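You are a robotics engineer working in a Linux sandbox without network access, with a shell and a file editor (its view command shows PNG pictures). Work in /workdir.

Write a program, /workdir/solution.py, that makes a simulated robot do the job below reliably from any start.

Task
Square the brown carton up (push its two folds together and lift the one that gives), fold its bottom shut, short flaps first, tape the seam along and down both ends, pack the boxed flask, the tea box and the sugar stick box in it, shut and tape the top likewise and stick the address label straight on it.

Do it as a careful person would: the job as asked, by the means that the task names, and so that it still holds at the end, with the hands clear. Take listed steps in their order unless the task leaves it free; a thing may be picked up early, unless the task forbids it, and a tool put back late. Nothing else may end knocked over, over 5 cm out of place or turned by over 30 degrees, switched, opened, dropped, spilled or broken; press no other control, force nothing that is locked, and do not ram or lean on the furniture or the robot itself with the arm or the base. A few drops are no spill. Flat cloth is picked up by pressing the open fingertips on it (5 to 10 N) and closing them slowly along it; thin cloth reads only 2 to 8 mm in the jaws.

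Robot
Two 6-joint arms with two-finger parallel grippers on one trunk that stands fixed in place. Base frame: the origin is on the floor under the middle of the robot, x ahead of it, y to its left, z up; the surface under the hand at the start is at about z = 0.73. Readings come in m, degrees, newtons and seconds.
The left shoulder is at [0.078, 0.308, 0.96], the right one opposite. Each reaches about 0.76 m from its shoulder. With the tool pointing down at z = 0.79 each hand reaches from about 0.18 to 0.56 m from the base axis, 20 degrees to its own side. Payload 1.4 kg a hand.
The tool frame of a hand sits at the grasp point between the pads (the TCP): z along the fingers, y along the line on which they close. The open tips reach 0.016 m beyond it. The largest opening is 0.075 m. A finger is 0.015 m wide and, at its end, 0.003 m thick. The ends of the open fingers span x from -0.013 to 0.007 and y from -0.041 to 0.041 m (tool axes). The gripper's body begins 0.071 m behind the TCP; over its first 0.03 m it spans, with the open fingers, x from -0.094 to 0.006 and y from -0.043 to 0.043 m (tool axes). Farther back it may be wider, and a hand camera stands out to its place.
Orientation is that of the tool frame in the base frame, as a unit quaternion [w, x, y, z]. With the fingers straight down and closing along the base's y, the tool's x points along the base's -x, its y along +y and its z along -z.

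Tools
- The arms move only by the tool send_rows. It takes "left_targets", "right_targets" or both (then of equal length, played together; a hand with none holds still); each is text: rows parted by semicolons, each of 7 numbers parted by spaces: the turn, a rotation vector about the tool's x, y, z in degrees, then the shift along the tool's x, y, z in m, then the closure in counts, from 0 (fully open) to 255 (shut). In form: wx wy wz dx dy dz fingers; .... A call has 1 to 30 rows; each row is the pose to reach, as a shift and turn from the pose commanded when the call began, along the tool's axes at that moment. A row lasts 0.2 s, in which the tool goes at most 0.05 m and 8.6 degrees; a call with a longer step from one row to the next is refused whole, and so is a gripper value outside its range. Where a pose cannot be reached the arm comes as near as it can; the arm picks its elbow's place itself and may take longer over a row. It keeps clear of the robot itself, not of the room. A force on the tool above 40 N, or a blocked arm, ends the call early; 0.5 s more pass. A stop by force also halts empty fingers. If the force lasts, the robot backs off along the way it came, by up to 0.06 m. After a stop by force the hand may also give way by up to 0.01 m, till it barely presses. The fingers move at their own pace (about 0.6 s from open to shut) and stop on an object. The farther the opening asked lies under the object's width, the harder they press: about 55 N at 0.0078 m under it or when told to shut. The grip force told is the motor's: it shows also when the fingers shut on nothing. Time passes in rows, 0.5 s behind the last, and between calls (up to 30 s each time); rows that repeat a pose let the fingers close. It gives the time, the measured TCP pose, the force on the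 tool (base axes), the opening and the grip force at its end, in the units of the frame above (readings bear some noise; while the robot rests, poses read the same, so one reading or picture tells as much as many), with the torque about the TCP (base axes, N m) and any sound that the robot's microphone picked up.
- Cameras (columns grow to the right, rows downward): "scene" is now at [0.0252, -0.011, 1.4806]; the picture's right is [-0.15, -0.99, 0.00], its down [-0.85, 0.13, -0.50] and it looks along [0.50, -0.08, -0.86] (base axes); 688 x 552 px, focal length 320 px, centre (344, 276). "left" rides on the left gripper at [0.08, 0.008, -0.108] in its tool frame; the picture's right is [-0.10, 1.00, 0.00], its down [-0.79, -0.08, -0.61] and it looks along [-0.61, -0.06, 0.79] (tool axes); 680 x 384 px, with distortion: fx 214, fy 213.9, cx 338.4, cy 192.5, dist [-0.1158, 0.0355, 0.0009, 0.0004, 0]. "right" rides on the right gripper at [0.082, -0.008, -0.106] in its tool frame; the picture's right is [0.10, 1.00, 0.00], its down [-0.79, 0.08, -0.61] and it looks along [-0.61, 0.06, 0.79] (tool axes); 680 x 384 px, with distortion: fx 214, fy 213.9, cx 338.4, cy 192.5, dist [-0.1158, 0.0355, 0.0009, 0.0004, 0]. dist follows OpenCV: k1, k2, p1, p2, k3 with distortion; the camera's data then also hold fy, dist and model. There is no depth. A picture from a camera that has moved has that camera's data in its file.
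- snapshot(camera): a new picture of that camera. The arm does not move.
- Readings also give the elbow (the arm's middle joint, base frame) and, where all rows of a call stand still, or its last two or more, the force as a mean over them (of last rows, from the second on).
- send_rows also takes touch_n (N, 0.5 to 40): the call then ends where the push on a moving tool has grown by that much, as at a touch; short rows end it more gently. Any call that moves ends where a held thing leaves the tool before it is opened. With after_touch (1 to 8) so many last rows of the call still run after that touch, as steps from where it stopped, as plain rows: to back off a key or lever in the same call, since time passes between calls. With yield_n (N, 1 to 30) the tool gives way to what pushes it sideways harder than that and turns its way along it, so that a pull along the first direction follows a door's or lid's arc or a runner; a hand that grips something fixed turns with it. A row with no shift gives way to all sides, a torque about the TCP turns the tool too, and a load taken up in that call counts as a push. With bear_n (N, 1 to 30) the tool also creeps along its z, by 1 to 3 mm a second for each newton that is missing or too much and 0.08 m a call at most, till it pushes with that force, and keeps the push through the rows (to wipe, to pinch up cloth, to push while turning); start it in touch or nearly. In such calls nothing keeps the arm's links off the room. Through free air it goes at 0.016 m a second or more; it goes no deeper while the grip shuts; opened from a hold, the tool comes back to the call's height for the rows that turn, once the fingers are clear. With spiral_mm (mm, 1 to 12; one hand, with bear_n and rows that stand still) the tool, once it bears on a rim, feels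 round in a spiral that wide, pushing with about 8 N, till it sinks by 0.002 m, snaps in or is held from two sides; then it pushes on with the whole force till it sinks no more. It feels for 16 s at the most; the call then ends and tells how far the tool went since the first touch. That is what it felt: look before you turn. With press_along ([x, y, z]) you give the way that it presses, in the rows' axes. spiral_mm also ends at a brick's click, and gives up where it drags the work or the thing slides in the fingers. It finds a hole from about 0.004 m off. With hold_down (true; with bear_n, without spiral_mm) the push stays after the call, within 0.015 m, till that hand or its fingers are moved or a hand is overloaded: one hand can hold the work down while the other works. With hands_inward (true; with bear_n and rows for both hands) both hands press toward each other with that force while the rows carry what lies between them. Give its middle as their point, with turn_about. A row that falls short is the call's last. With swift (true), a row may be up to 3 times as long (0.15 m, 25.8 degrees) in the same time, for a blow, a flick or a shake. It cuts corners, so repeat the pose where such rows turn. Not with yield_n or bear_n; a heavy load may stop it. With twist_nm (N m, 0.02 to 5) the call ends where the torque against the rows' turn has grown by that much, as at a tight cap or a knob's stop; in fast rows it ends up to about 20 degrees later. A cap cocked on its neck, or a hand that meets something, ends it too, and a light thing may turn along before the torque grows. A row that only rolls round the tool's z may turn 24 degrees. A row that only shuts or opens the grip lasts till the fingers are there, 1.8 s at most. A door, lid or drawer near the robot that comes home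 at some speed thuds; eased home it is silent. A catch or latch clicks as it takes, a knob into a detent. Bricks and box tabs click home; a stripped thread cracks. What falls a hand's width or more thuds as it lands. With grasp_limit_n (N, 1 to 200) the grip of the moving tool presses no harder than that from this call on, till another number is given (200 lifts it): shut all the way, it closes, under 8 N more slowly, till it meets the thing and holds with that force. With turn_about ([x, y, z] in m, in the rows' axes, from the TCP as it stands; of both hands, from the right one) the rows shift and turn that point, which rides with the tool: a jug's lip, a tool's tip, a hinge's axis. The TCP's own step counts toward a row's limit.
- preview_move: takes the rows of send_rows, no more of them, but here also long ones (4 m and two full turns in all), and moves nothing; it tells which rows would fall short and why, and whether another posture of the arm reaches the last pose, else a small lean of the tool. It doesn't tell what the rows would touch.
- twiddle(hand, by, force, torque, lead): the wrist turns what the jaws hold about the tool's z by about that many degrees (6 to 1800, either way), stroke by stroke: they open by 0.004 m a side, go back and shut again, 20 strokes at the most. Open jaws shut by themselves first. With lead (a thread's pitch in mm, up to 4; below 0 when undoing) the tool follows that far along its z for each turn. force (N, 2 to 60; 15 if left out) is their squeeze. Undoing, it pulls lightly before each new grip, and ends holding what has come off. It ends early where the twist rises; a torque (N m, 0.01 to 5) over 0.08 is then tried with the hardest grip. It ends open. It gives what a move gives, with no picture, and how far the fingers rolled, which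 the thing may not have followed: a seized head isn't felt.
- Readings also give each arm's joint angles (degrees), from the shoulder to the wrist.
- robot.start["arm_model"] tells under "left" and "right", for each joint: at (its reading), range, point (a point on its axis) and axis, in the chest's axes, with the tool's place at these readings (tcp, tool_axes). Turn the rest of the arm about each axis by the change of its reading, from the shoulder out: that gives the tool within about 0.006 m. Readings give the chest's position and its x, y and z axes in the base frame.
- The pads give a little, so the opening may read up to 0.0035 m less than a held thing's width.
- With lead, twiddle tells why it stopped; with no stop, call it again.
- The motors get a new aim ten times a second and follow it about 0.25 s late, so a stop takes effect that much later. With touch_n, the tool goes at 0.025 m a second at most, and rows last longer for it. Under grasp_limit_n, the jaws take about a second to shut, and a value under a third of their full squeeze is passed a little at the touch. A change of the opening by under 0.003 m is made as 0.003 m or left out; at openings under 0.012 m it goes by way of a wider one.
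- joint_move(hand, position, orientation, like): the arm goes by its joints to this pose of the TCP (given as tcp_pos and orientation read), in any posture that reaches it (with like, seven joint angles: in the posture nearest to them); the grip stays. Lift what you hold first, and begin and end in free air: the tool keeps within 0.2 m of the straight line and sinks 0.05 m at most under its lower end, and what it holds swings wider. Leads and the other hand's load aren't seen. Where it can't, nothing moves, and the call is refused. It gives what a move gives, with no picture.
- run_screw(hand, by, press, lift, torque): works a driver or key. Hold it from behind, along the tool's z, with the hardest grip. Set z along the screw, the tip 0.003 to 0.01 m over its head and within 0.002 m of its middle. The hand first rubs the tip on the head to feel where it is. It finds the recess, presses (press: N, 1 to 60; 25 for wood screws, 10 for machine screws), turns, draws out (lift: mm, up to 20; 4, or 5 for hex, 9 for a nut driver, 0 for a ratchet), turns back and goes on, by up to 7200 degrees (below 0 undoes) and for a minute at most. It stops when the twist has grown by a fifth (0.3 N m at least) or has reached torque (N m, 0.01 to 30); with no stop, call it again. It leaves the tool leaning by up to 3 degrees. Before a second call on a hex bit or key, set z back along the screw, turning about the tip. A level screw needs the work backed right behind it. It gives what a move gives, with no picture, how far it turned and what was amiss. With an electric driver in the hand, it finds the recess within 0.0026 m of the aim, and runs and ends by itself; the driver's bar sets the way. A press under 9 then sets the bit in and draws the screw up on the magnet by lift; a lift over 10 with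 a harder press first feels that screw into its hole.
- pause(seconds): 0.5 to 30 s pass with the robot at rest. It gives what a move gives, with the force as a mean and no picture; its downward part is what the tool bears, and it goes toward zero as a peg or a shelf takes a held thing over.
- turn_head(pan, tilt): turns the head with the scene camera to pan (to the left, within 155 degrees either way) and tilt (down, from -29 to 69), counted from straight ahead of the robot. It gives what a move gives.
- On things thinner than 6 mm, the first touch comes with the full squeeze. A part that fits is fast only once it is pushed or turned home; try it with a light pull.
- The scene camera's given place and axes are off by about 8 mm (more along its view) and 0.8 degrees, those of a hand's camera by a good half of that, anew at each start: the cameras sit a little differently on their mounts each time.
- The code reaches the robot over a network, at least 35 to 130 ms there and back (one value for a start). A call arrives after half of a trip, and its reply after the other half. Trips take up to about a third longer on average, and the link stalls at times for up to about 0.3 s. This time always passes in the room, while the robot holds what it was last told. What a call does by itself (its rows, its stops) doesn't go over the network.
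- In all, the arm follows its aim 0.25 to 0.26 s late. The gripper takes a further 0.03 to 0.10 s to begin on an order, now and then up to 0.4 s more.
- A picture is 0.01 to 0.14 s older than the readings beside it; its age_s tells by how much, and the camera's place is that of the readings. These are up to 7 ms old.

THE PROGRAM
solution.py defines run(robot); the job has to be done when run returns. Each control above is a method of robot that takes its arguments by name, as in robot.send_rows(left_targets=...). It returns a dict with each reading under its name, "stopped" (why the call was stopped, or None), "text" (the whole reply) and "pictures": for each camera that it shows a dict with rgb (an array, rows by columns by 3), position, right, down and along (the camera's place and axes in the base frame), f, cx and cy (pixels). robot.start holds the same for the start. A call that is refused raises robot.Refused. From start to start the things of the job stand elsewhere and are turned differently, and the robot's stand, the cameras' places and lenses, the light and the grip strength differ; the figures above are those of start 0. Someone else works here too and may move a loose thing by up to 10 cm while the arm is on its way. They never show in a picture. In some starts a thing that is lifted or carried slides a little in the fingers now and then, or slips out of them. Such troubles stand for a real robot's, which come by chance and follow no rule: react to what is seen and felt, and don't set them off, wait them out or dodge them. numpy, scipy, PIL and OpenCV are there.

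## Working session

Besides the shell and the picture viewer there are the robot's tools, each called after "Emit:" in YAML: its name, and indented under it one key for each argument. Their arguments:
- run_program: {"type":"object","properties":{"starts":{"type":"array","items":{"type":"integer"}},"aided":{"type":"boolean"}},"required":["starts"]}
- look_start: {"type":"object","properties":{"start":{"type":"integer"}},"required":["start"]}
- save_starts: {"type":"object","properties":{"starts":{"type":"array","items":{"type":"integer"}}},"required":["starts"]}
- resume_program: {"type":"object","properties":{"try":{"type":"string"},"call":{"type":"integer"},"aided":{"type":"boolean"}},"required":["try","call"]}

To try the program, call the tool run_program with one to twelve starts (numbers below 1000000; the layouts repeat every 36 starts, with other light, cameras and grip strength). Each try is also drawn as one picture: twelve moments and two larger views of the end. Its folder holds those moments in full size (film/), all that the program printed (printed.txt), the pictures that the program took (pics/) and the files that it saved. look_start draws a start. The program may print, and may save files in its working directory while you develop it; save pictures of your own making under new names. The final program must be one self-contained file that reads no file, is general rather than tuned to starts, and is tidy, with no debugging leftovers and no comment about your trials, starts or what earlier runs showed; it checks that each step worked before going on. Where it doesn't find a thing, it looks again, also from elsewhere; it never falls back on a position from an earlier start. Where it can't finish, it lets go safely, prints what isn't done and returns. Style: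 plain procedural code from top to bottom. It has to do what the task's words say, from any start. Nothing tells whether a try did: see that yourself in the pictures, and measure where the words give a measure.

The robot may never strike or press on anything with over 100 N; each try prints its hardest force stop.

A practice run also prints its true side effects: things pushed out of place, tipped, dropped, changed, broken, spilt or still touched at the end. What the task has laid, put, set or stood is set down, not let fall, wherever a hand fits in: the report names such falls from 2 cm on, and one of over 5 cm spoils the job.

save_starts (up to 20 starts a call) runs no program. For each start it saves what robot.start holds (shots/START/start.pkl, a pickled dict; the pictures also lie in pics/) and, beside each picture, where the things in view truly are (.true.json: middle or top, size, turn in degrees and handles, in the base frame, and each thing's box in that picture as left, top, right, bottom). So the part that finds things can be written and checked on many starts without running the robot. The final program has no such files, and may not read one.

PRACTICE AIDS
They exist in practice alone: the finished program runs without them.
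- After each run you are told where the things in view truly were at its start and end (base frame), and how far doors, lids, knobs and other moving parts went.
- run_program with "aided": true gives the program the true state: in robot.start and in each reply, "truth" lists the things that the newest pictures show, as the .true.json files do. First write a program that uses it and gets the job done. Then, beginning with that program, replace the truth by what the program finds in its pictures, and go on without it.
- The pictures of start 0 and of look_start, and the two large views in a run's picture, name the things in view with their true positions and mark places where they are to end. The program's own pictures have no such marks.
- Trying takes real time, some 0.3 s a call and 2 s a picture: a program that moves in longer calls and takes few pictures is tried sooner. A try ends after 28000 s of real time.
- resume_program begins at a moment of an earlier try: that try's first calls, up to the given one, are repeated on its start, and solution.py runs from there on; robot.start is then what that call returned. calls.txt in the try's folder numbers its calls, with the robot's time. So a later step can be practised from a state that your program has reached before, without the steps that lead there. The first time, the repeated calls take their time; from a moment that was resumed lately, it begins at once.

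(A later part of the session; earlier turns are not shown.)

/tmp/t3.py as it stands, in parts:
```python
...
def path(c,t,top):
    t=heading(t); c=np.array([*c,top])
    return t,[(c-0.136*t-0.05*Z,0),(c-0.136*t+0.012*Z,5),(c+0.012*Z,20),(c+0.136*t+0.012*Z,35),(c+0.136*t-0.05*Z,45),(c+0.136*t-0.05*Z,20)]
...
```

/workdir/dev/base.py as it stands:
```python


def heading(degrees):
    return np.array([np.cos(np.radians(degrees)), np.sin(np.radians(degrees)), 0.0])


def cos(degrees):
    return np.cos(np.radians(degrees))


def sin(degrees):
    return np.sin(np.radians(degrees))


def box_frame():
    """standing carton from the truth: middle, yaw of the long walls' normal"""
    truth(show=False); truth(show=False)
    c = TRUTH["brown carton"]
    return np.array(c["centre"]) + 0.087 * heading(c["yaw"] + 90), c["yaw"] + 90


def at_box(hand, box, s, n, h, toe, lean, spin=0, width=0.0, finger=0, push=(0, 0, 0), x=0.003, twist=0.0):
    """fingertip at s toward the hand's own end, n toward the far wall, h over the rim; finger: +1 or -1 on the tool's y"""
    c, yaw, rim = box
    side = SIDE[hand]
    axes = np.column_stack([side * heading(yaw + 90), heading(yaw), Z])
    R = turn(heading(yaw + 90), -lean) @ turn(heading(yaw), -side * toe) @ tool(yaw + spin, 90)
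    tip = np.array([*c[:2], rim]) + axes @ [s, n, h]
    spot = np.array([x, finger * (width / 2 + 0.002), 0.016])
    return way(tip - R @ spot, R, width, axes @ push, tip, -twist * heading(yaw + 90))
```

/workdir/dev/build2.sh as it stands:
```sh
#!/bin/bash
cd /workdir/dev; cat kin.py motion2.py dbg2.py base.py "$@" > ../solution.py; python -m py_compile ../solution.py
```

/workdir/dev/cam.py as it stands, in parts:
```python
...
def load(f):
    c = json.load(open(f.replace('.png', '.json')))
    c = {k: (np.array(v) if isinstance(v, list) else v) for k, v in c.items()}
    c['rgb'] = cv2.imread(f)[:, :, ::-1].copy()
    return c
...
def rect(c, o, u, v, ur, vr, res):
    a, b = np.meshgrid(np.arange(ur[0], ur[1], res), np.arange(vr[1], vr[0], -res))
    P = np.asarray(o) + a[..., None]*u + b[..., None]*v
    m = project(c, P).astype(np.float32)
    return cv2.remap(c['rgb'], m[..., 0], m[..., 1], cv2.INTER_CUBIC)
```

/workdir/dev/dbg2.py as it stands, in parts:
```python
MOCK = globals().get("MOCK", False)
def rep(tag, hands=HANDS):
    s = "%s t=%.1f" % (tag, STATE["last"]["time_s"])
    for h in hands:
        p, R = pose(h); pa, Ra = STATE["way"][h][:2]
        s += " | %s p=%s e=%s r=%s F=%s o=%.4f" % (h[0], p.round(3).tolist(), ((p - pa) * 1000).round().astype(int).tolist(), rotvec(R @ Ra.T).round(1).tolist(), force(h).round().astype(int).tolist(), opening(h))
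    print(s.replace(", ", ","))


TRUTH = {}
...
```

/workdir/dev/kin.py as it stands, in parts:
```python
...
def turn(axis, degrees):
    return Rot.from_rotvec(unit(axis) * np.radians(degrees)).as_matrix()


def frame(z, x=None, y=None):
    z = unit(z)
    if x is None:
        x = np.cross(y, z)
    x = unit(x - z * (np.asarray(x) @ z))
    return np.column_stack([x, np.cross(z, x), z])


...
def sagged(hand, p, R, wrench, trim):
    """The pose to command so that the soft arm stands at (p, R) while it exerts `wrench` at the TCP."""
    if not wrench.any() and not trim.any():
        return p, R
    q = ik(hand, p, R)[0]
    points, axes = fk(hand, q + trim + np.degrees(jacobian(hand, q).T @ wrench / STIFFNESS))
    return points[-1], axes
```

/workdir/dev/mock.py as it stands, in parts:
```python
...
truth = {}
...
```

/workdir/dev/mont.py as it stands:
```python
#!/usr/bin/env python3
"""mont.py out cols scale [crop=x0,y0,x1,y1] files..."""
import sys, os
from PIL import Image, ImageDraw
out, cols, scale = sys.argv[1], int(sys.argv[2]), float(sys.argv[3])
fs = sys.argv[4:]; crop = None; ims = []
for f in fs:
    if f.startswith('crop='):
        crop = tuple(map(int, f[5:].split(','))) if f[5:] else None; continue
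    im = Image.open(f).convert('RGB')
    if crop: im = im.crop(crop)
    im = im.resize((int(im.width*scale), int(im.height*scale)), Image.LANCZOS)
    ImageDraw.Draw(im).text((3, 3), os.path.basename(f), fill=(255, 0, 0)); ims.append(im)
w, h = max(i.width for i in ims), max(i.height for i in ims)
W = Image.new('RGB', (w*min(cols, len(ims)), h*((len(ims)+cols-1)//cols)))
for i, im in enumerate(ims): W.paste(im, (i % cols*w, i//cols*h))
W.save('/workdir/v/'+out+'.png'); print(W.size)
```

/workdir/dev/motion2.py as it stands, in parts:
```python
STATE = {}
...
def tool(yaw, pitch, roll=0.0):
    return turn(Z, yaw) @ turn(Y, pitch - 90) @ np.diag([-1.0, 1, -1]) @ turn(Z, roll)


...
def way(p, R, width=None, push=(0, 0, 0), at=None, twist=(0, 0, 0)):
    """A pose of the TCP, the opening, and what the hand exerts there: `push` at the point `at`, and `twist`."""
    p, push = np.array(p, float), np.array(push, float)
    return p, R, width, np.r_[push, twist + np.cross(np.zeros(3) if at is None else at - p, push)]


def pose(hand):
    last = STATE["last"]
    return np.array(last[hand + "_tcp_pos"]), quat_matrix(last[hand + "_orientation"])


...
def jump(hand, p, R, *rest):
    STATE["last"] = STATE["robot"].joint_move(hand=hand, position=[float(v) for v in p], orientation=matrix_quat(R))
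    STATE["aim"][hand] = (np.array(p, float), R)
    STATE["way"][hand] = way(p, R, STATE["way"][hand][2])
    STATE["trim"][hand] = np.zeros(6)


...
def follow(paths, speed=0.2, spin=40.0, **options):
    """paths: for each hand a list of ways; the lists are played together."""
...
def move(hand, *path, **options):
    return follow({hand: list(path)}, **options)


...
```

View /workdir/runs/050_start22/film.png

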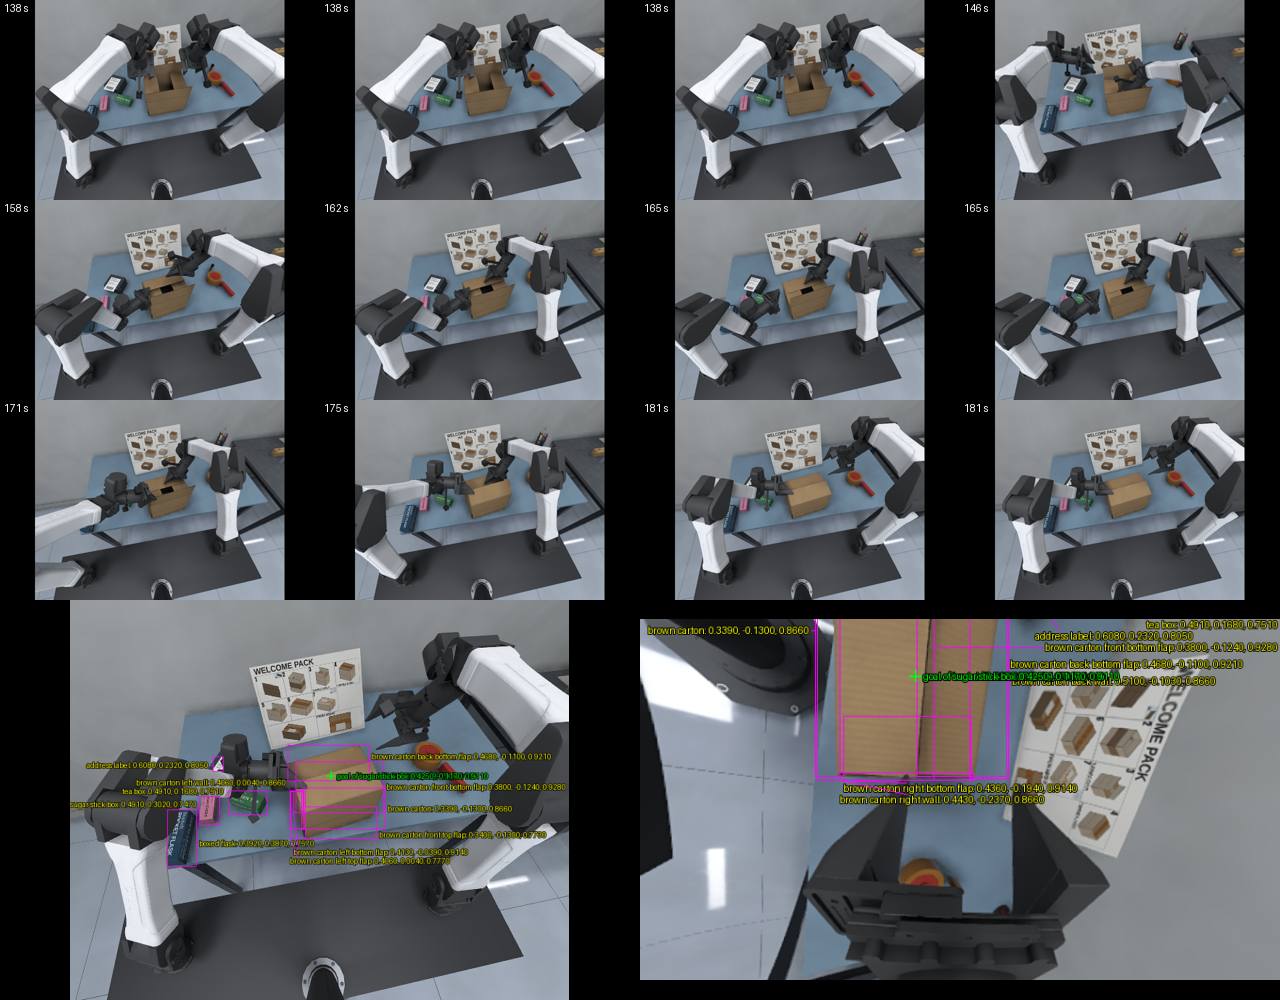

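```bash
cd /workdir; grep -n "gun\|GUN" dev/ex5.py dev/ex6.py | head -20; ls runs/050_start22/pics | tail -4; python - <<'EOF'
import sys; sys.path.insert(0,'dev')
from cam import *
import glob
f=sorted(glob.glob('runs/050_start22/pics/*scene.png'))[-1]
c=load(f)
im=rect(c,[0,0,0.775],np.array([0,-1,0.]),np.array([1,0,0.]),(0.3,0.8),(0.25,0.8),0.0006)
im=np.ascontiguousarray(im)
for y in np.arange(0.3,0.8,0.05):
    cv2.line(im,(int((y-0.3)/0.0006),0),(int((y-0.3)/0.0006),2000),(255,255,255),1); cv2.putText(im,'%.2f'%-y,(int((y-0.3)/0.0006),12),0,0.4,(255,255,0))
for x in np.arange(0.25,0.8,0.05):
    cv2.line(im,(0,int((0.8-x)/0.0006)),(2000,int((0.8-x)/0.0006)),(255,255,255),1); cv2.putText(im,'%.2f'%x,(0,int((0.8-x)/0.0006)),0,0.4,(255,255,0))
cv2.imwrite('v/out.png',im[:,:,::-1])
EOF
```

```text
dev/ex5.py:7:def gun_axes(t, alpha):
dev/ex5.py:8:    """gun upright, travelling along t, handle leaning by alpha toward t"""
dev/ex5.py:30:    g = TRUTH["red tape gun"]
dev/ex5.py:41:    truth("right", show=False); truth(show=False); print(TRUTH["red tape gun"])
dev/ex5.py:44:        G = gun_axes(t, alpha)
dev/ex5.py:49:    truth("right", show=False); truth(show=False); print(TRUTH["red tape gun"])
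dev/ex6.py:8:        G = gun_axes(t, alpha)
163_scene.json
163_scene.png
164_right.json
164_right.png
```

View /workdir/v/out.png

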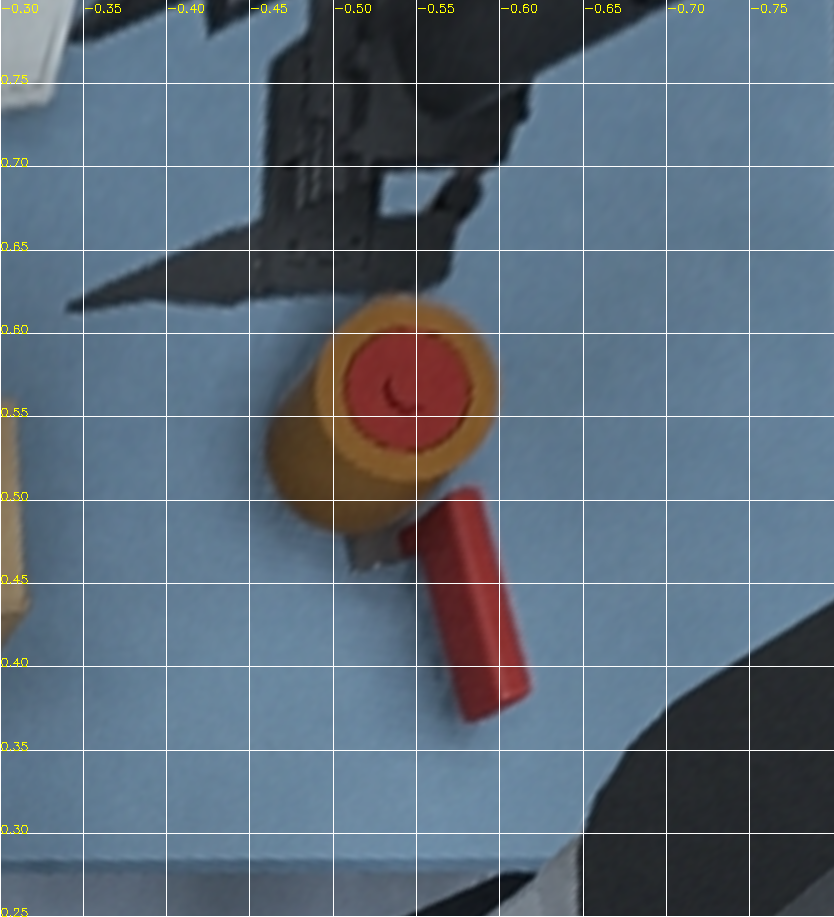

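```bash
cd /workdir; grep -h "tape gun" runs/016_start22/printed.txt | cut -c1-400; sed -n 25,60p dev/ex5.py; cat > dev/t.py <<'EOF'
import json,glob
exec(open('kin.py').read()); exec(open('motion2.py').read()); exec(open('base.py').read())
n=0
for s in range(36):
    g=None
    for f in glob.glob('../shots/%d/pics/*.true.json'%s):
        t=json.load(open(f))
        for x in (t if isinstance(t,list) else t['things']):
            if 'gun' in x['name']: g=x
    if g: print(s,g['centre'],g['yaw']); n+=1
print(n)
EOF
cd dev; python t.py
```

```text
{'name': 'red tape gun', 'centre': [0.531, -0.549, 0.759], 'size': [0.307, 0.125, 0.058], 'yaw': 14.0, 'tilt': 0, 'foot_top_z': [0.73, 0.788], 'handles': [[0.444, -0.588, 0.759]]}
{'name': 'red tape gun', 'centre': [0.515, -0.543, 0.843], 'size': [0.307, 0.125, 0.058], 'yaw': 14.0, 'tilt': 6, 'foot_top_z': [0.798, 0.888], 'handles': [[0.428, -0.581, 0.851]]}
{'name': 'red tape gun', 'centre': [0.483, -0.251, 0.946], 'size': [0.307, 0.125, 0.058], 'yaw': -43.0, 'tilt': 85, 'foot_top_z': [0.779, 1.114], 'handles': [[0.442, -0.217, 1.025]]}
['brown carton', 'boxed flask', 'inside', 'tea box', 'sugar stick box', 'address label', 'left wall', 'front bottom flap', 'left bottom flap', 'front top flap', 'left top flap', 'back wall', 'label feeder', 'back bottom flap', 'back top flap', 'red tape gun', 'right wall', 'right top flap', 'right bottom flap', 'leaflet']


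def main(robot):
    robot.turn_head(pan=-40, tilt=55)
    truth(show=False); truth(show=False)
    g = TRUTH["red tape gun"]
    print(g)
    G = turn(Z, g["yaw"])
    R = tool(g["yaw"], 55)
    p = np.array(g["centre"]) + G @ GRASP
    hold = G.T @ R
    jump("right", p - 0.08 * R[:, 2], R)
    move("right", (p, R, 0), speed=0.08); rep("at", ["right"])
    truth("right", show=False)
    move("right", (p, R, 255), grasp_limit_n=200); rep("grip", ["right"])
    move("right", (p + 0.12 * Z, R), speed=0.08); rep("lift", ["right"])
    truth("right", show=False); truth(show=False); print(TRUTH["red tape gun"])
    t = heading(150)
    def at(point, alpha):
        G = gun_axes(t, alpha)
        return np.asarray(point) + G @ (GRASP - ROLLER), G @ hold
    start = np.array([0.52, -0.26, 0.745 + 0.012])
    robot.turn_head(pan=-15, tilt=55)
    jump("right", *at(start + 0.08 * Z, 30)); rep("upright", ["right"])
    truth("right", show=False); truth(show=False); print(TRUTH["red tape gun"])
    look("left", [0.5, 0.0, 0.88], [0.48, -0.25, 0.8])
    truth("left", show=False)
    print([n for n in TRUTH])
25 [0.401, -0.476, 0.759] 7.0
1
```

```bash
cd /workdir/dev; cat > gun2.py <<'EOF'


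ROLLER = np.array([0.1415, -0.0505, 0.0])
GRASP = np.array([-0.052, -0.018, -0.003])
BALANCE = np.array([0.02, 0.0, 0.0])
HOLD = frame([sin(15), 0, -cos(15)], x=X)


def with_gun(G, point, spot, hold=HOLD, width=0.0, push=(0, 0, 0), weight=3.8):
    """The way of the right hand that puts the gun's `spot` at `point`, with the gun's axes G."""
    origin = np.asarray(point) - G @ spot
    p = origin + G @ GRASP
    push = np.asarray(push, float)
    return way(p, G @ hold, width, push + weight * Z, p, np.cross(point - p, push) + np.cross(origin + G @ BALANCE - p, weight * Z))


def upright(t, alpha):
    u = -cos(alpha) * Z - sin(alpha) * t
    w = np.cross(Z, t)
    return np.column_stack([u, np.cross(w, u), w])


def shift_gun(start, yaw, goal, goal_yaw):
    hold = tool(0, 65)
    def at(point, a, rise=0.0, width=0.0, weight=0.0):
        return with_gun(turn(Z, a), np.array([*point[:2], 0.756 + rise]), GRASP, hold, width, weight=weight)
    jump("right", *at(start, yaw, 0.09))
    move("right", at(start, yaw, 0.06, 0.06), at(start, yaw, 0, 0.06), speed=0.1)
    move("right", at(start, yaw), grasp_limit_n=200); rep("grip", ["right"])
    move("right", at(start, yaw, 0.015, weight=3.8), at(goal, goal_yaw, 0.015, weight=3.8), at(goal, goal_yaw, 0.002, weight=2), speed=0.1, spin=30)
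    move("right", at(goal, goal_yaw), at(goal, goal_yaw, 0, 0.06), at(goal, goal_yaw, 0, 0.06), at(goal, goal_yaw, 0.09, 0.06), speed=0.1)


def take_gun(point, yaw):
    def at(rise=0.0, width=0.0, weight=0.0):
        return with_gun(turn(Z, yaw), np.array([*point[:2], 0.756 + rise]), GRASP, HOLD, width, weight=weight)
    jump("right", *at(0.09))
    move("right", at(0.06, 0.06), at(0, 0.06), speed=0.1)
    move("right", at(), grasp_limit_n=200); rep("grip", ["right"])
    move("right", at(0.01, weight=3.8), at(0.2, weight=3.8), speed=0.1)


def gun_truth():
    truth(show=False); truth(show=False)
    g = TRUTH["red tape gun"]
    print(g["centre"], g["yaw"], g["tilt"])
    return np.array(g["centre"]) + turn(Z, g["yaw"]) @ GRASP, g["yaw"]


def taping(box, s, h, alpha, push=(0, 0)):
    c, yaw, rim = box
    t = heading(yaw + 90)
    return with_gun(upright(t, alpha), np.array([*c[:2], rim + 0.004 + h]) + s * t, ROLLER, push=push[0] * t + push[1] * Z)
EOF
cat > ex19.py <<'EOF'


def main(robot):
    c, yaw = box_frame(); print(c, yaw)
    box = (c, yaw, 0.917)
    jump("right", *pose("right"))
    robot.turn_head(pan=-25, tilt=55)
    TRUTH.setdefault("red tape gun", {'centre': [0.531, -0.549, 0.759], 'yaw': 14.0, 'tilt': 0})
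    p, a = gun_truth()
    shift_gun(p, a, [0.40, -0.55], 65)
    p, a = gun_truth()
    if MOCK: p, a = [0.40, -0.55], 65
    take_gun(p, a)
    gun_truth()
    move("right", taping(box, -0.24, 0.0, 0), speed=0.15); rep("upright", ["right"])
    gun_truth()
    move("right", taping(box, -0.17, -0.06, 0), speed=0.1); rep("before", ["right"])
    gun_truth(); truth("right"); truth("left")
EOF
./build2.sh gun2.py ex19.py; python mock.py ../runs/050_start22 | cut -c1-200
```

```text
REACH right (np.float64(-2.47923405784357), 11) 12 [ 0.4024 -0.5409  0.9698] [-47.1478  43.1273  52.5707  90.4792  73.116   67.2514]
```

```bash
cd /workdir/dev; sed -i 's/at(0.2, weight=3.8), speed=0.1/at(0.1, weight=3.8), speed=0.1/' gun2.py; ./build2.sh gun2.py ex19.py; python mock.py ../runs/050_start22 | cut -c1-200
```

```text
dry run ok
```

Emit:
resume_program:
  try: "050_start22"
  call: 134
  aided: true

```text
start 22: the program ran to its end; ended at 207 s after 27 calls; force stops 0; side effects: wp carton front bottom is still touched; wp gun is still touched; wp carton back bottom is still touched; picture: runs/051_start22/film.png
truly, at the start (base frame, m): brown carton middle [0.445, -0.163, 0.732], turned -85.0 degrees; boxed flask middle [0.38, 0.192, 0.757], turned -95.0 degrees; brown carton inside top [0.401, -0.167, 0.818], turned -85.0 degrees; tea box middle [0.498, 0.166, 0.751], turned -114.0 degrees; sugar stick box middle [0.627, 0.003, 0.747], turned 144.0 degrees; address label middle [0.614, 0.207, 0.805], turned -104.0 degrees; brown carton left bottom flap middle [0.353, -0.136, 0.739], turned to 0.0 degrees (shut 90.0, open 0.0); brown carton front bottom flap middle [0.352, -0.171, 0.732], turned to 0.0 degrees (shut 90.0, open 0.0);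 brown carton left wall middle [0.442, -0.128, 0.739], turned to 2.0 degrees (shut 90.0, open 0.0); brown carton back bottom flap middle [0.366, -0.34, 0.742], turned to 0.0 degrees (shut 90.0, open 0.0); brown carton left top flap middle [0.532, -0.12, 0.739], turned to 0.0 degrees (shut 90.0, open 0.0); brown carton back wall middle [0.459, -0.332, 0.742], turned to 178.0 degrees (shut 90.0, open 0.0); brown carton front top flap middle [0.539, -0.155, 0.732], turned to 0.0 degrees (shut 90.0, open 0.0); brown carton back top flap middle [0.553, -0.324, 0.742], turned to 0.0 degrees (shut 90.0, open 0.0)
truly, at the end (base frame, m): brown carton middle [0.339, -0.13, 0.866], turned -81.0 degrees; boxed flask middle [0.392, 0.387, 0.757], turned 174.0 degrees; brown carton inside top [0.425, -0.117, 0.911], turned -81.0 degrees; tea box middle [0.491, 0.168, 0.751], turned -120.0 degrees; sugar stick box middle [0.491, 0.302, 0.747], turned 177.0 degrees; address label middle [0.608, 0.232, 0.805], turned -118.0 degrees; brown carton left bottom flap middle [0.413, -0.039, 0.914], turned to 89.4 degrees (shut 90.0, open 0.0); red tape gun middle [0.456, -0.335, 0.999], turned -168.0 degrees; brown carton left wall middle [0.406, 0.004, 0.866], turned to 90.2 degrees (shut 90.0, open 0.0); brown carton front bottom flap middle [0.38, -0.124, 0.928], turned to 74.9 degrees (shut 90.0, open 0.0); brown carton back bottom flap middle [0.468, -0.11, 0.921], turned to 84.6 degrees (shut 90.0, open 0.0); brown carton back wall middle [0.51, -0.103, 0.866], turned to 89.8 degrees (shut 90.0, open 0.0); brown carton left top flap middle [0.406, 0.004, 0.777], turned to 0.0 degrees (shut 90.0, open 0.0); brown carton right bottom flap middle [0.437, -0.195, 0.914], turned to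 89.4 degrees (shut 90.0, open 0.0); brown carton right wall middle [0.444, -0.237, 0.866], turned to 90.2 degrees (shut 90.0, open 0.0); brown carton front top flap middle [0.34, -0.13, 0.773], turned to 1.9 degrees (shut 90.0, open 0.0)
truly, parts that move: brown carton left bottom flap turns from 90 (shut) to 0 (open) degrees: 0 at the start, 0 to 108.4 on the way, 89.4 at the end; brown carton front bottom flap turns from 90 (shut) to 0 (open) degrees: 0 at the start, -4.7 to 75 on the way, 74.9 at the end; brown carton left wall turns from 90 (shut) to 0 (open) degrees: 2 at the start, 2 to 90.2 on the way, 90.2 at the end; brown carton back bottom flap turns from 90 (shut) to 0 (open) degrees: 0 at the start, -1.4 to 90.3 on the way, 84.6 at the end; brown carton left top flap turns from 90 (shut) to 0 (open) degrees: 0 at the start, 0 to 0 on the way, 0 at the end; brown carton back wall turns from 90 (shut) to 0 (open) degrees: 178 at the start, 89.8 to 178 on the way, 89.8 at the end; brown carton front top flap turns from 90 (shut) to 0 (open) degrees: 0 at the start, -1 to 2 on the way, 1.9 at the end; brown carton back top flap turns from 90 (shut) to 0 (open) degrees: 0 at the start, -1.7 to 1.3 on the way, -1.6 at the end
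[ 0.4249 -0.1164  0.866 ] 9.0
[0.531, -0.549, 0.759] 14.0 0
grip t=187.8 | r p=[0.486,-0.58,0.758] e=[1,-1,2] r=[-0.3,-0.4,-0.2] F=[-1,0,0] o=0.0218
[0.408, -0.491, 0.759] 66.0 0
grip t=198.2 | r p=[0.404,-0.546,0.758] e=[1,-1,2] r=[-0.1,-0.4,0.1] F=[0,-2,0] o=0.0218
[0.407, -0.492, 0.851] 67.0 1
upright t=205.0 | r p=[0.469,-0.386,1.107] e=[-1,-1,-8] r=[0.6,1.4,-0.5] F=[-1,0,-7] o=0.0218
[0.466, -0.404, 1.055] 162.0 88
before t=206.8 | r p=[0.459,-0.316,1.051] e=[-1,0,-4] r=[0.2,1.0,0.0] F=[2,-1,-2] o=0.0218
[0.456, -0.335, 0.999] -168.0 88
   T: kb=84 fb=74 ft=1 lb=89 lw=90 rb=89 ([0.339, -0.13, 0.866], -81.0, 90)
   T: kb=84 fb=74 ft=1 lb=89 lw=90 rb=89 ([0.339, -0.13, 0.866], -81.0, 90)
```

```bash
cd /workdir; tail -3 runs/051_start22/calls.txt; python dev/mont.py out 2 1.3 $(ls runs/051_start22/pics/*.png | tail -3) runs/051_start22/film/11*
```

```text
159 207.1 s snapshot
160 207.2 s snapshot
161 207.3 s snapshot
(1788, 1434)
```

View /workdir/v/out.png

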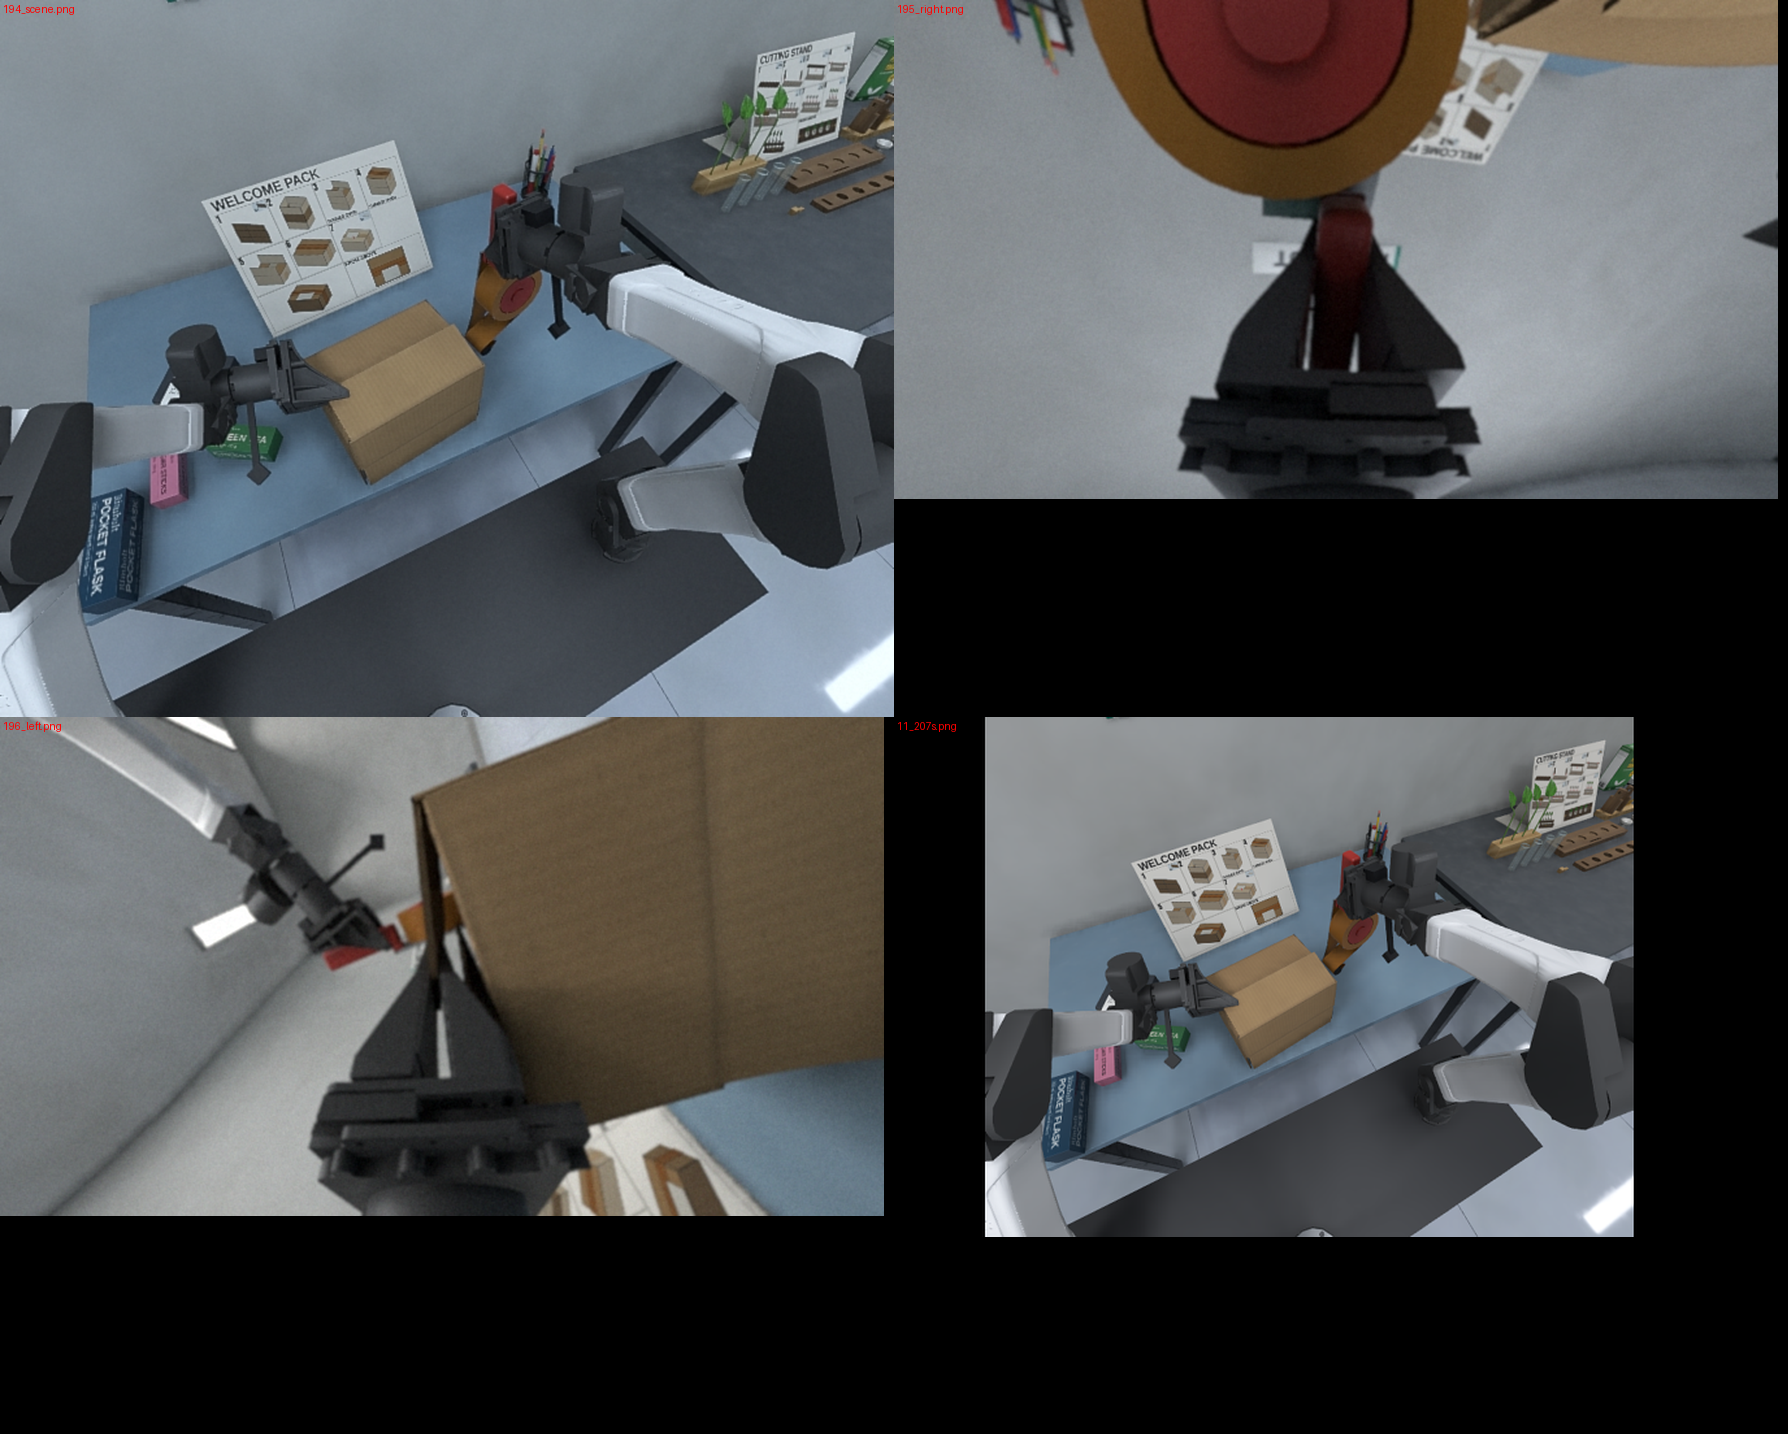

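```bash
cd /workdir/dev; cat > ex20.py <<'EOF'


def main(robot):
    c, yaw = box_frame(); print(c, yaw)
    box = (c, yaw, 0.917)
    T = lambda *a: taping(box, *a)
    L = lambda *a, **k: at_box("left", box, *a, **k)
    def rolled(side, phi, width=0.0, down=4, twist=0.45, out=0.0, rise=0.0, lean=None, brace=0):
        r = 0.062
        return L(0.092 + out, side * (0.085 - r * sin(phi) + 0.002 * cos(phi)), r * cos(phi) + 0.002 * sin(phi) + rise, 70,
                 side * (phi if lean is None else lean), -90, width, push=(-brace, 0, -down), twist=side * twist)
    w = rolled(-1, 77, out=-0.005); STATE["way"]["left"] = w; STATE["aim"]["left"] = sagged("left", w[0], w[1], w[3], np.zeros(6))
    w = T(-0.17, -0.06, 0); STATE["way"]["right"] = w; STATE["aim"]["right"] = sagged("right", w[0], w[1], w[3], np.zeros(6))
    def show(tag):
        rep(tag); r = truth(); print("   ", STATE["last"].get("text", "")[-1:0], [k for k in STATE["last"] if "sound" in k or "heard" in k])
    follow({"right": [T(-0.1355, -0.06, 0), T(-0.1355, -0.06, 0, (5, 0))], "left": [rolled(-1, 77, out=-0.005), rolled(-1, 77, out=-0.005, brace=5)]}, speed=0.04); show("wall")
    move("right", T(-0.1355, -0.03, 0, (5, 0)), speed=0.04); show("up")
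    move("right", T(-0.1355, 0.0, 0, (5, 0)), speed=0.04); show("up")
    follow({"right": [T(-0.1355, 0.02, 3, (4, 0)), T(-0.131, 0.028, 8, (3, -3)), T(-0.115, 0.025, 15, (0, -7))], "left": [rolled(-1, 77, out=-0.005, brace=5), rolled(-1, 77, out=-0.005, brace=3), rolled(-1, 77, out=-0.005)]}, speed=0.04); show("over")
    move("left", rolled(-1, 77, 0.014, 0, 0), rolled(-1, 77, 0.014, 0, 0), rolled(-1, 77, 0.014, 0, 0, 0.07), speed=0.08); show("left out")
    move("right", T(-0.11, 0.012, 15, (0, -12)), speed=0.04); show("flat")
    move("right", T(-0.07, 0.012, 20, (1, -12)), speed=0.04); show("along")
    move("right", T(-0.03, 0.012, 20, (1, -12)), speed=0.04); show("along"); truth("left")
    print(STATE["last"]["text"])
EOF
./build2.sh gun2.py ex20.py; python mock.py ../runs/051_start22 | cut -c1-200
```

```text
dry run ok
```

Emit:
resume_program:
  try: "051_start22"
  call: 161
  aided: true

```text
start 22: the program ran to its end; ended at 226 s after 19 calls; force stops 0; side effects: wp carton front bottom is still touched; wp gun is still touched; wp carton back bottom is still touched; picture: runs/052_start22/film.png
truly, at the start (base frame, m): brown carton middle [0.445, -0.163, 0.732], turned -85.0 degrees; boxed flask middle [0.38, 0.192, 0.757], turned -95.0 degrees; brown carton inside top [0.401, -0.167, 0.818], turned -85.0 degrees; tea box middle [0.498, 0.166, 0.751], turned -114.0 degrees; sugar stick box middle [0.627, 0.003, 0.747], turned 144.0 degrees; address label middle [0.614, 0.207, 0.805], turned -104.0 degrees; brown carton left bottom flap middle [0.353, -0.136, 0.739], turned to 0.0 degrees (shut 90.0, open 0.0); brown carton front bottom flap middle [0.352, -0.171, 0.732], turned to 0.0 degrees (shut 90.0, open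 0.0); brown carton left wall middle [0.442, -0.128, 0.739], turned to 2.0 degrees (shut 90.0, open 0.0); brown carton back bottom flap middle [0.366, -0.34, 0.742], turned to 0.0 degrees (shut 90.0, open 0.0); brown carton left top flap middle [0.532, -0.12, 0.739], turned to 0.0 degrees (shut 90.0, open 0.0); brown carton back wall middle [0.459, -0.332, 0.742], turned to 178.0 degrees (shut 90.0, open 0.0); brown carton front top flap middle [0.539, -0.155, 0.732], turned to 0.0 degrees (shut 90.0, open 0.0); brown carton back top flap middle [0.553, -0.324, 0.742], turned to 0.0 degrees (shut 90.0, open 0.0)
truly, at the end (base frame, m): brown carton middle [0.338, -0.068, 0.901], turned -80.0 degrees; boxed flask middle [0.392, 0.387, 0.757], turned 174.0 degrees; brown carton inside top [0.421, -0.036, 0.941], turned -80.0 degrees; tea box middle [0.491, 0.168, 0.751], turned -120.0 degrees; sugar stick box middle [0.491, 0.302, 0.747], turned 177.0 degrees; address label middle [0.608, 0.232, 0.805], turned -118.0 degrees; brown carton left bottom flap middle [0.407, 0.034, 0.915], turned to 89.0 degrees (shut 90.0, open 0.0); red tape gun middle [0.401, -0.186, 1.02], turned -108.0 degrees; brown carton right bottom flap middle [0.436, -0.109, 0.974], turned to 89.3 degrees (shut 90.0, open 0.0); brown carton left wall middle [0.404, 0.056, 0.854], turned to 88.2 degrees (shut 90.0, open 0.0); brown carton front bottom flap middle [0.372, -0.035, 0.965], turned to 62.8 degrees (shut 90.0, open 0.0); brown carton right wall middle [0.445, -0.166, 0.947], turned to 88.2 degrees (shut 90.0, open 0.0); brown carton back bottom flap middle [0.466, -0.026, 0.958], turned to 74.7 degrees (shut 90.0, open 0.0); brown carton left top flap middle [0.409, 0.022, 0.771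], turned to 0.0 degrees (shut 90.0, open 0.0); brown carton right top flap middle [0.449, -0.198, 0.863], turned to 1.6 degrees (shut 90.0, open 0.0); brown carton front top flap middle [0.343, -0.103, 0.814], turned to -0.4 degrees (shut 90.0, open 0.0)
truly, parts that move: brown carton left bottom flap turns from 90 (shut) to 0 (open) degrees: 0 at the start, 0 to 89.5 on the way, 89 at the end; brown carton front bottom flap turns from 90 (shut) to 0 (open) degrees: 0 at the start, 0 to 75 on the way, 62.8 at the end; brown carton left wall turns from 90 (shut) to 0 (open) degrees: 2 at the start, 2 to 90.3 on the way, 88.2 at the end; brown carton back bottom flap turns from 90 (shut) to 0 (open) degrees: 0 at the start, 0 to 84.7 on the way, 74.7 at the end; brown carton left top flap turns from 90 (shut) to 0 (open) degrees: 0 at the start, 0 to 0 on the way, 0 at the end; brown carton back wall turns from 90 (shut) to 0 (open) degrees: 178 at the start, 89.7 to 178 on the way, 91.8 at the end; brown carton front top flap turns from 90 (shut) to 0 (open) degrees: 0 at the start, -0.4 to 2 on the way, -0.4 at the end; brown carton back top flap turns from 90 (shut) to 0 (open) degrees: 0 at the start, 0 to 0 on the way, 0 at the end
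 T: kb=84 fb=74 ft=2 lb=89 lw=90 rb=89 ([0.339, -0.131, 0.866], -81.0, 90)
     ['heard']
up t=213.2 | l p=[0.39,-0.015,0.939] e=[-2,4,4] r=[0.6,3.5,1.0] F=[-1,6,6] o=0.0025 | r p=[0.452,-0.278,1.105] e=[-2,4,-10] r=[0.9,1.9,0.6] F=[0,-4,-6] o=0.0218
   T: kb=84 fb=74 ft=2 lb=89 lw=90 rb=89 ([0.339, -0.131, 0.866], -81.0, 90)
     ['heard']
over t=216.8 | l p=[0.39,-0.015,0.939] e=[-2,5,5] r=[0.7,3.5,0.6] F=[-1,2,7] o=0.0025 | r p=[0.429,-0.22,1.086] e=[-14,-9,-55] r=[-4.3,10.7,-0.3] F=[1,-2,-2] o=0.0218
   T: kb=84 fb=74 ft=1 lb=89 lw=90 rb=89 ([0.339, -0.13, 0.866], -81.0, 90)
     []
left out t=219.1 | l p=[0.377,0.058,0.944] e=[-4,4,9] r=[-2.1,-0.4,-0.3] F=[-3,0,4] o=0.0137 | r p=[0.428,-0.218,1.086] e=[-15,-7,-56] r=[-3.3,10.9,-0.3] F=[0,-1,-4] o=0.0218
   T: kb=76 fb=65 lb=88 lw=89 rb=89 ([0.334, -0.081, 0.896], -81.0, 90)
     ['heard']
flat t=221.2 | l p=[0.376,0.058,0.944] e=[-4,3,9] r=[-2.1,-0.5,-0.4] F=[-1,1,3] o=0.0137 | r p=[0.411,-0.212,1.038] e=[-31,-5,-90] r=[-4.4,18.3,1.0] F=[0,0,-4] o=0.0218
   T: kb=76 fb=65 lb=88 lw=89 rb=89 ([0.334, -0.081, 0.896], -81.0, 90)
     []
along t=223.8 | l p=[0.376,0.058,0.944] e=[-5,4,10] r=[-2.1,-0.2,-0.5] F=[-1,2,3] o=0.0137 | r p=[0.408,-0.165,1.042] e=[-26,-15,-84] r=[-6.7,15.6,-0.4] F=[2,-2,-2] o=0.0218
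   T: kb=75 fb=64 lb=88 lw=89 rb=89 ([0.335, -0.079, 0.897], -80.0, 90)
     []
along t=225.7 | l p=[0.376,0.061,0.946] e=[-5,6,11] r=[-2.4,0.6,-0.4] F=[0,2,1] o=0.0140 | r p=[0.409,-0.142,1.05] e=[-18,-31,-76] r=[-10.9,13.5,-2.9] F=[0,-7,-4] o=0.0218
   T: kb=74 fb=62 lb=89 lw=88 rb=89 ([0.338, -0.068, 0.901], -80.0, 91)
     []
   T: kb=74 fb=62 lb=89 lw=88 rb=89 ([0.338, -0.068, 0.901], -80.0, 91)
time_s: 225.7
left_tcp_pos: [0.3755, 0.0608, 0.9456]
left_orientation: [0.007, 0.143, 0.704, -0.695]
left_wrist_force: [-0.3, 2.3, 1.0]
left_moment: [-0.08, 0.0, 0.01]
left_opening: 0.014
left_grasp_force: 1.9
left_joint angles: [12.3, 32.6, 0.0, 111.0, 1.4, 2.3, 23.0]
left_elbow: [0.2179, 0.2661, 1.182]
right_tcp_pos: [0.409, -0.1415, 1.0495]
right_orientation: [0.493, -0.214, 0.829, -0.158]
right_wrist_force: [-0.5, -6.6, -4.4]
right_moment: [-0.2, -0.08, 0.0]
right_opening: 0.0218
right_grasp_force: 49.9
right_joint angles: [40.7, -8.8, 0.0, 116.6, 18.4, 128.0, -8.1]
right_elbow: [0.044, -0.3131, 1.221]
right joints allow a turn about the tool's z of: [120.0, -110.0]
chest position: [-0.0, -0.0, 0.9599]
chest axes: [[1.0, 0.0, 0.0], [0.0, 1.0, 0.0001], [0.0, -0.0001, 1.0]]
head pan, tilt: [-25.1, 55.0]
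```

```bash
cd /workdir; head -8 runs/052_start22/printed.txt | cut -c1-250; python dev/mont.py out 3 2.0 crop=170,110,470,400 $(ls runs/052_start22/pics/*scene.png | tail -8)
```

```text
[ 0.4249 -0.1164  0.866 ] 9.0
wall t=210.1 | l p=[0.39,-0.015,0.939] e=[-2,4,4] r=[0.6,3.5,1.0] F=[0,5,6] o=0.0025 | r p=[0.453,-0.278,1.051] e=[-1,4,-4] r=[1.0,0.7,0.6] F=[-3,-3,-4] o=0.0218
   T: kb=84 fb=74 ft=2 lb=89 lw=90 rb=89 ([0.339, -0.131, 0.866], -81.0, 90)
     []
up t=211.7 | l p=[0.39,-0.015,0.939] e=[-2,4,4] r=[0.6,3.5,1.0] F=[0,6,6] o=0.0025 | r p=[0.451,-0.278,1.075] e=[-3,4,-9] r=[0.9,1.7,0.8] F=[0,-3,-6] o=0.0218
   T: kb=84 fb=74 ft=2 lb=89 lw=90 rb=89 ([0.339, -0.131, 0.866], -81.0, 90)
     ['heard']
up t=213.2 | l p=[0.39,-0.015,0.939] e=[-2,4,4] r=[0.6,3.5,1.0] F=[-1,6,6] o=0.0025 | r p=[0.452,-0.278,1.105] e=[-2,4,-10] r=[0.9,1.9,0.6] F=[0,-4,-6] o=0.0218
(1800, 1740)
```

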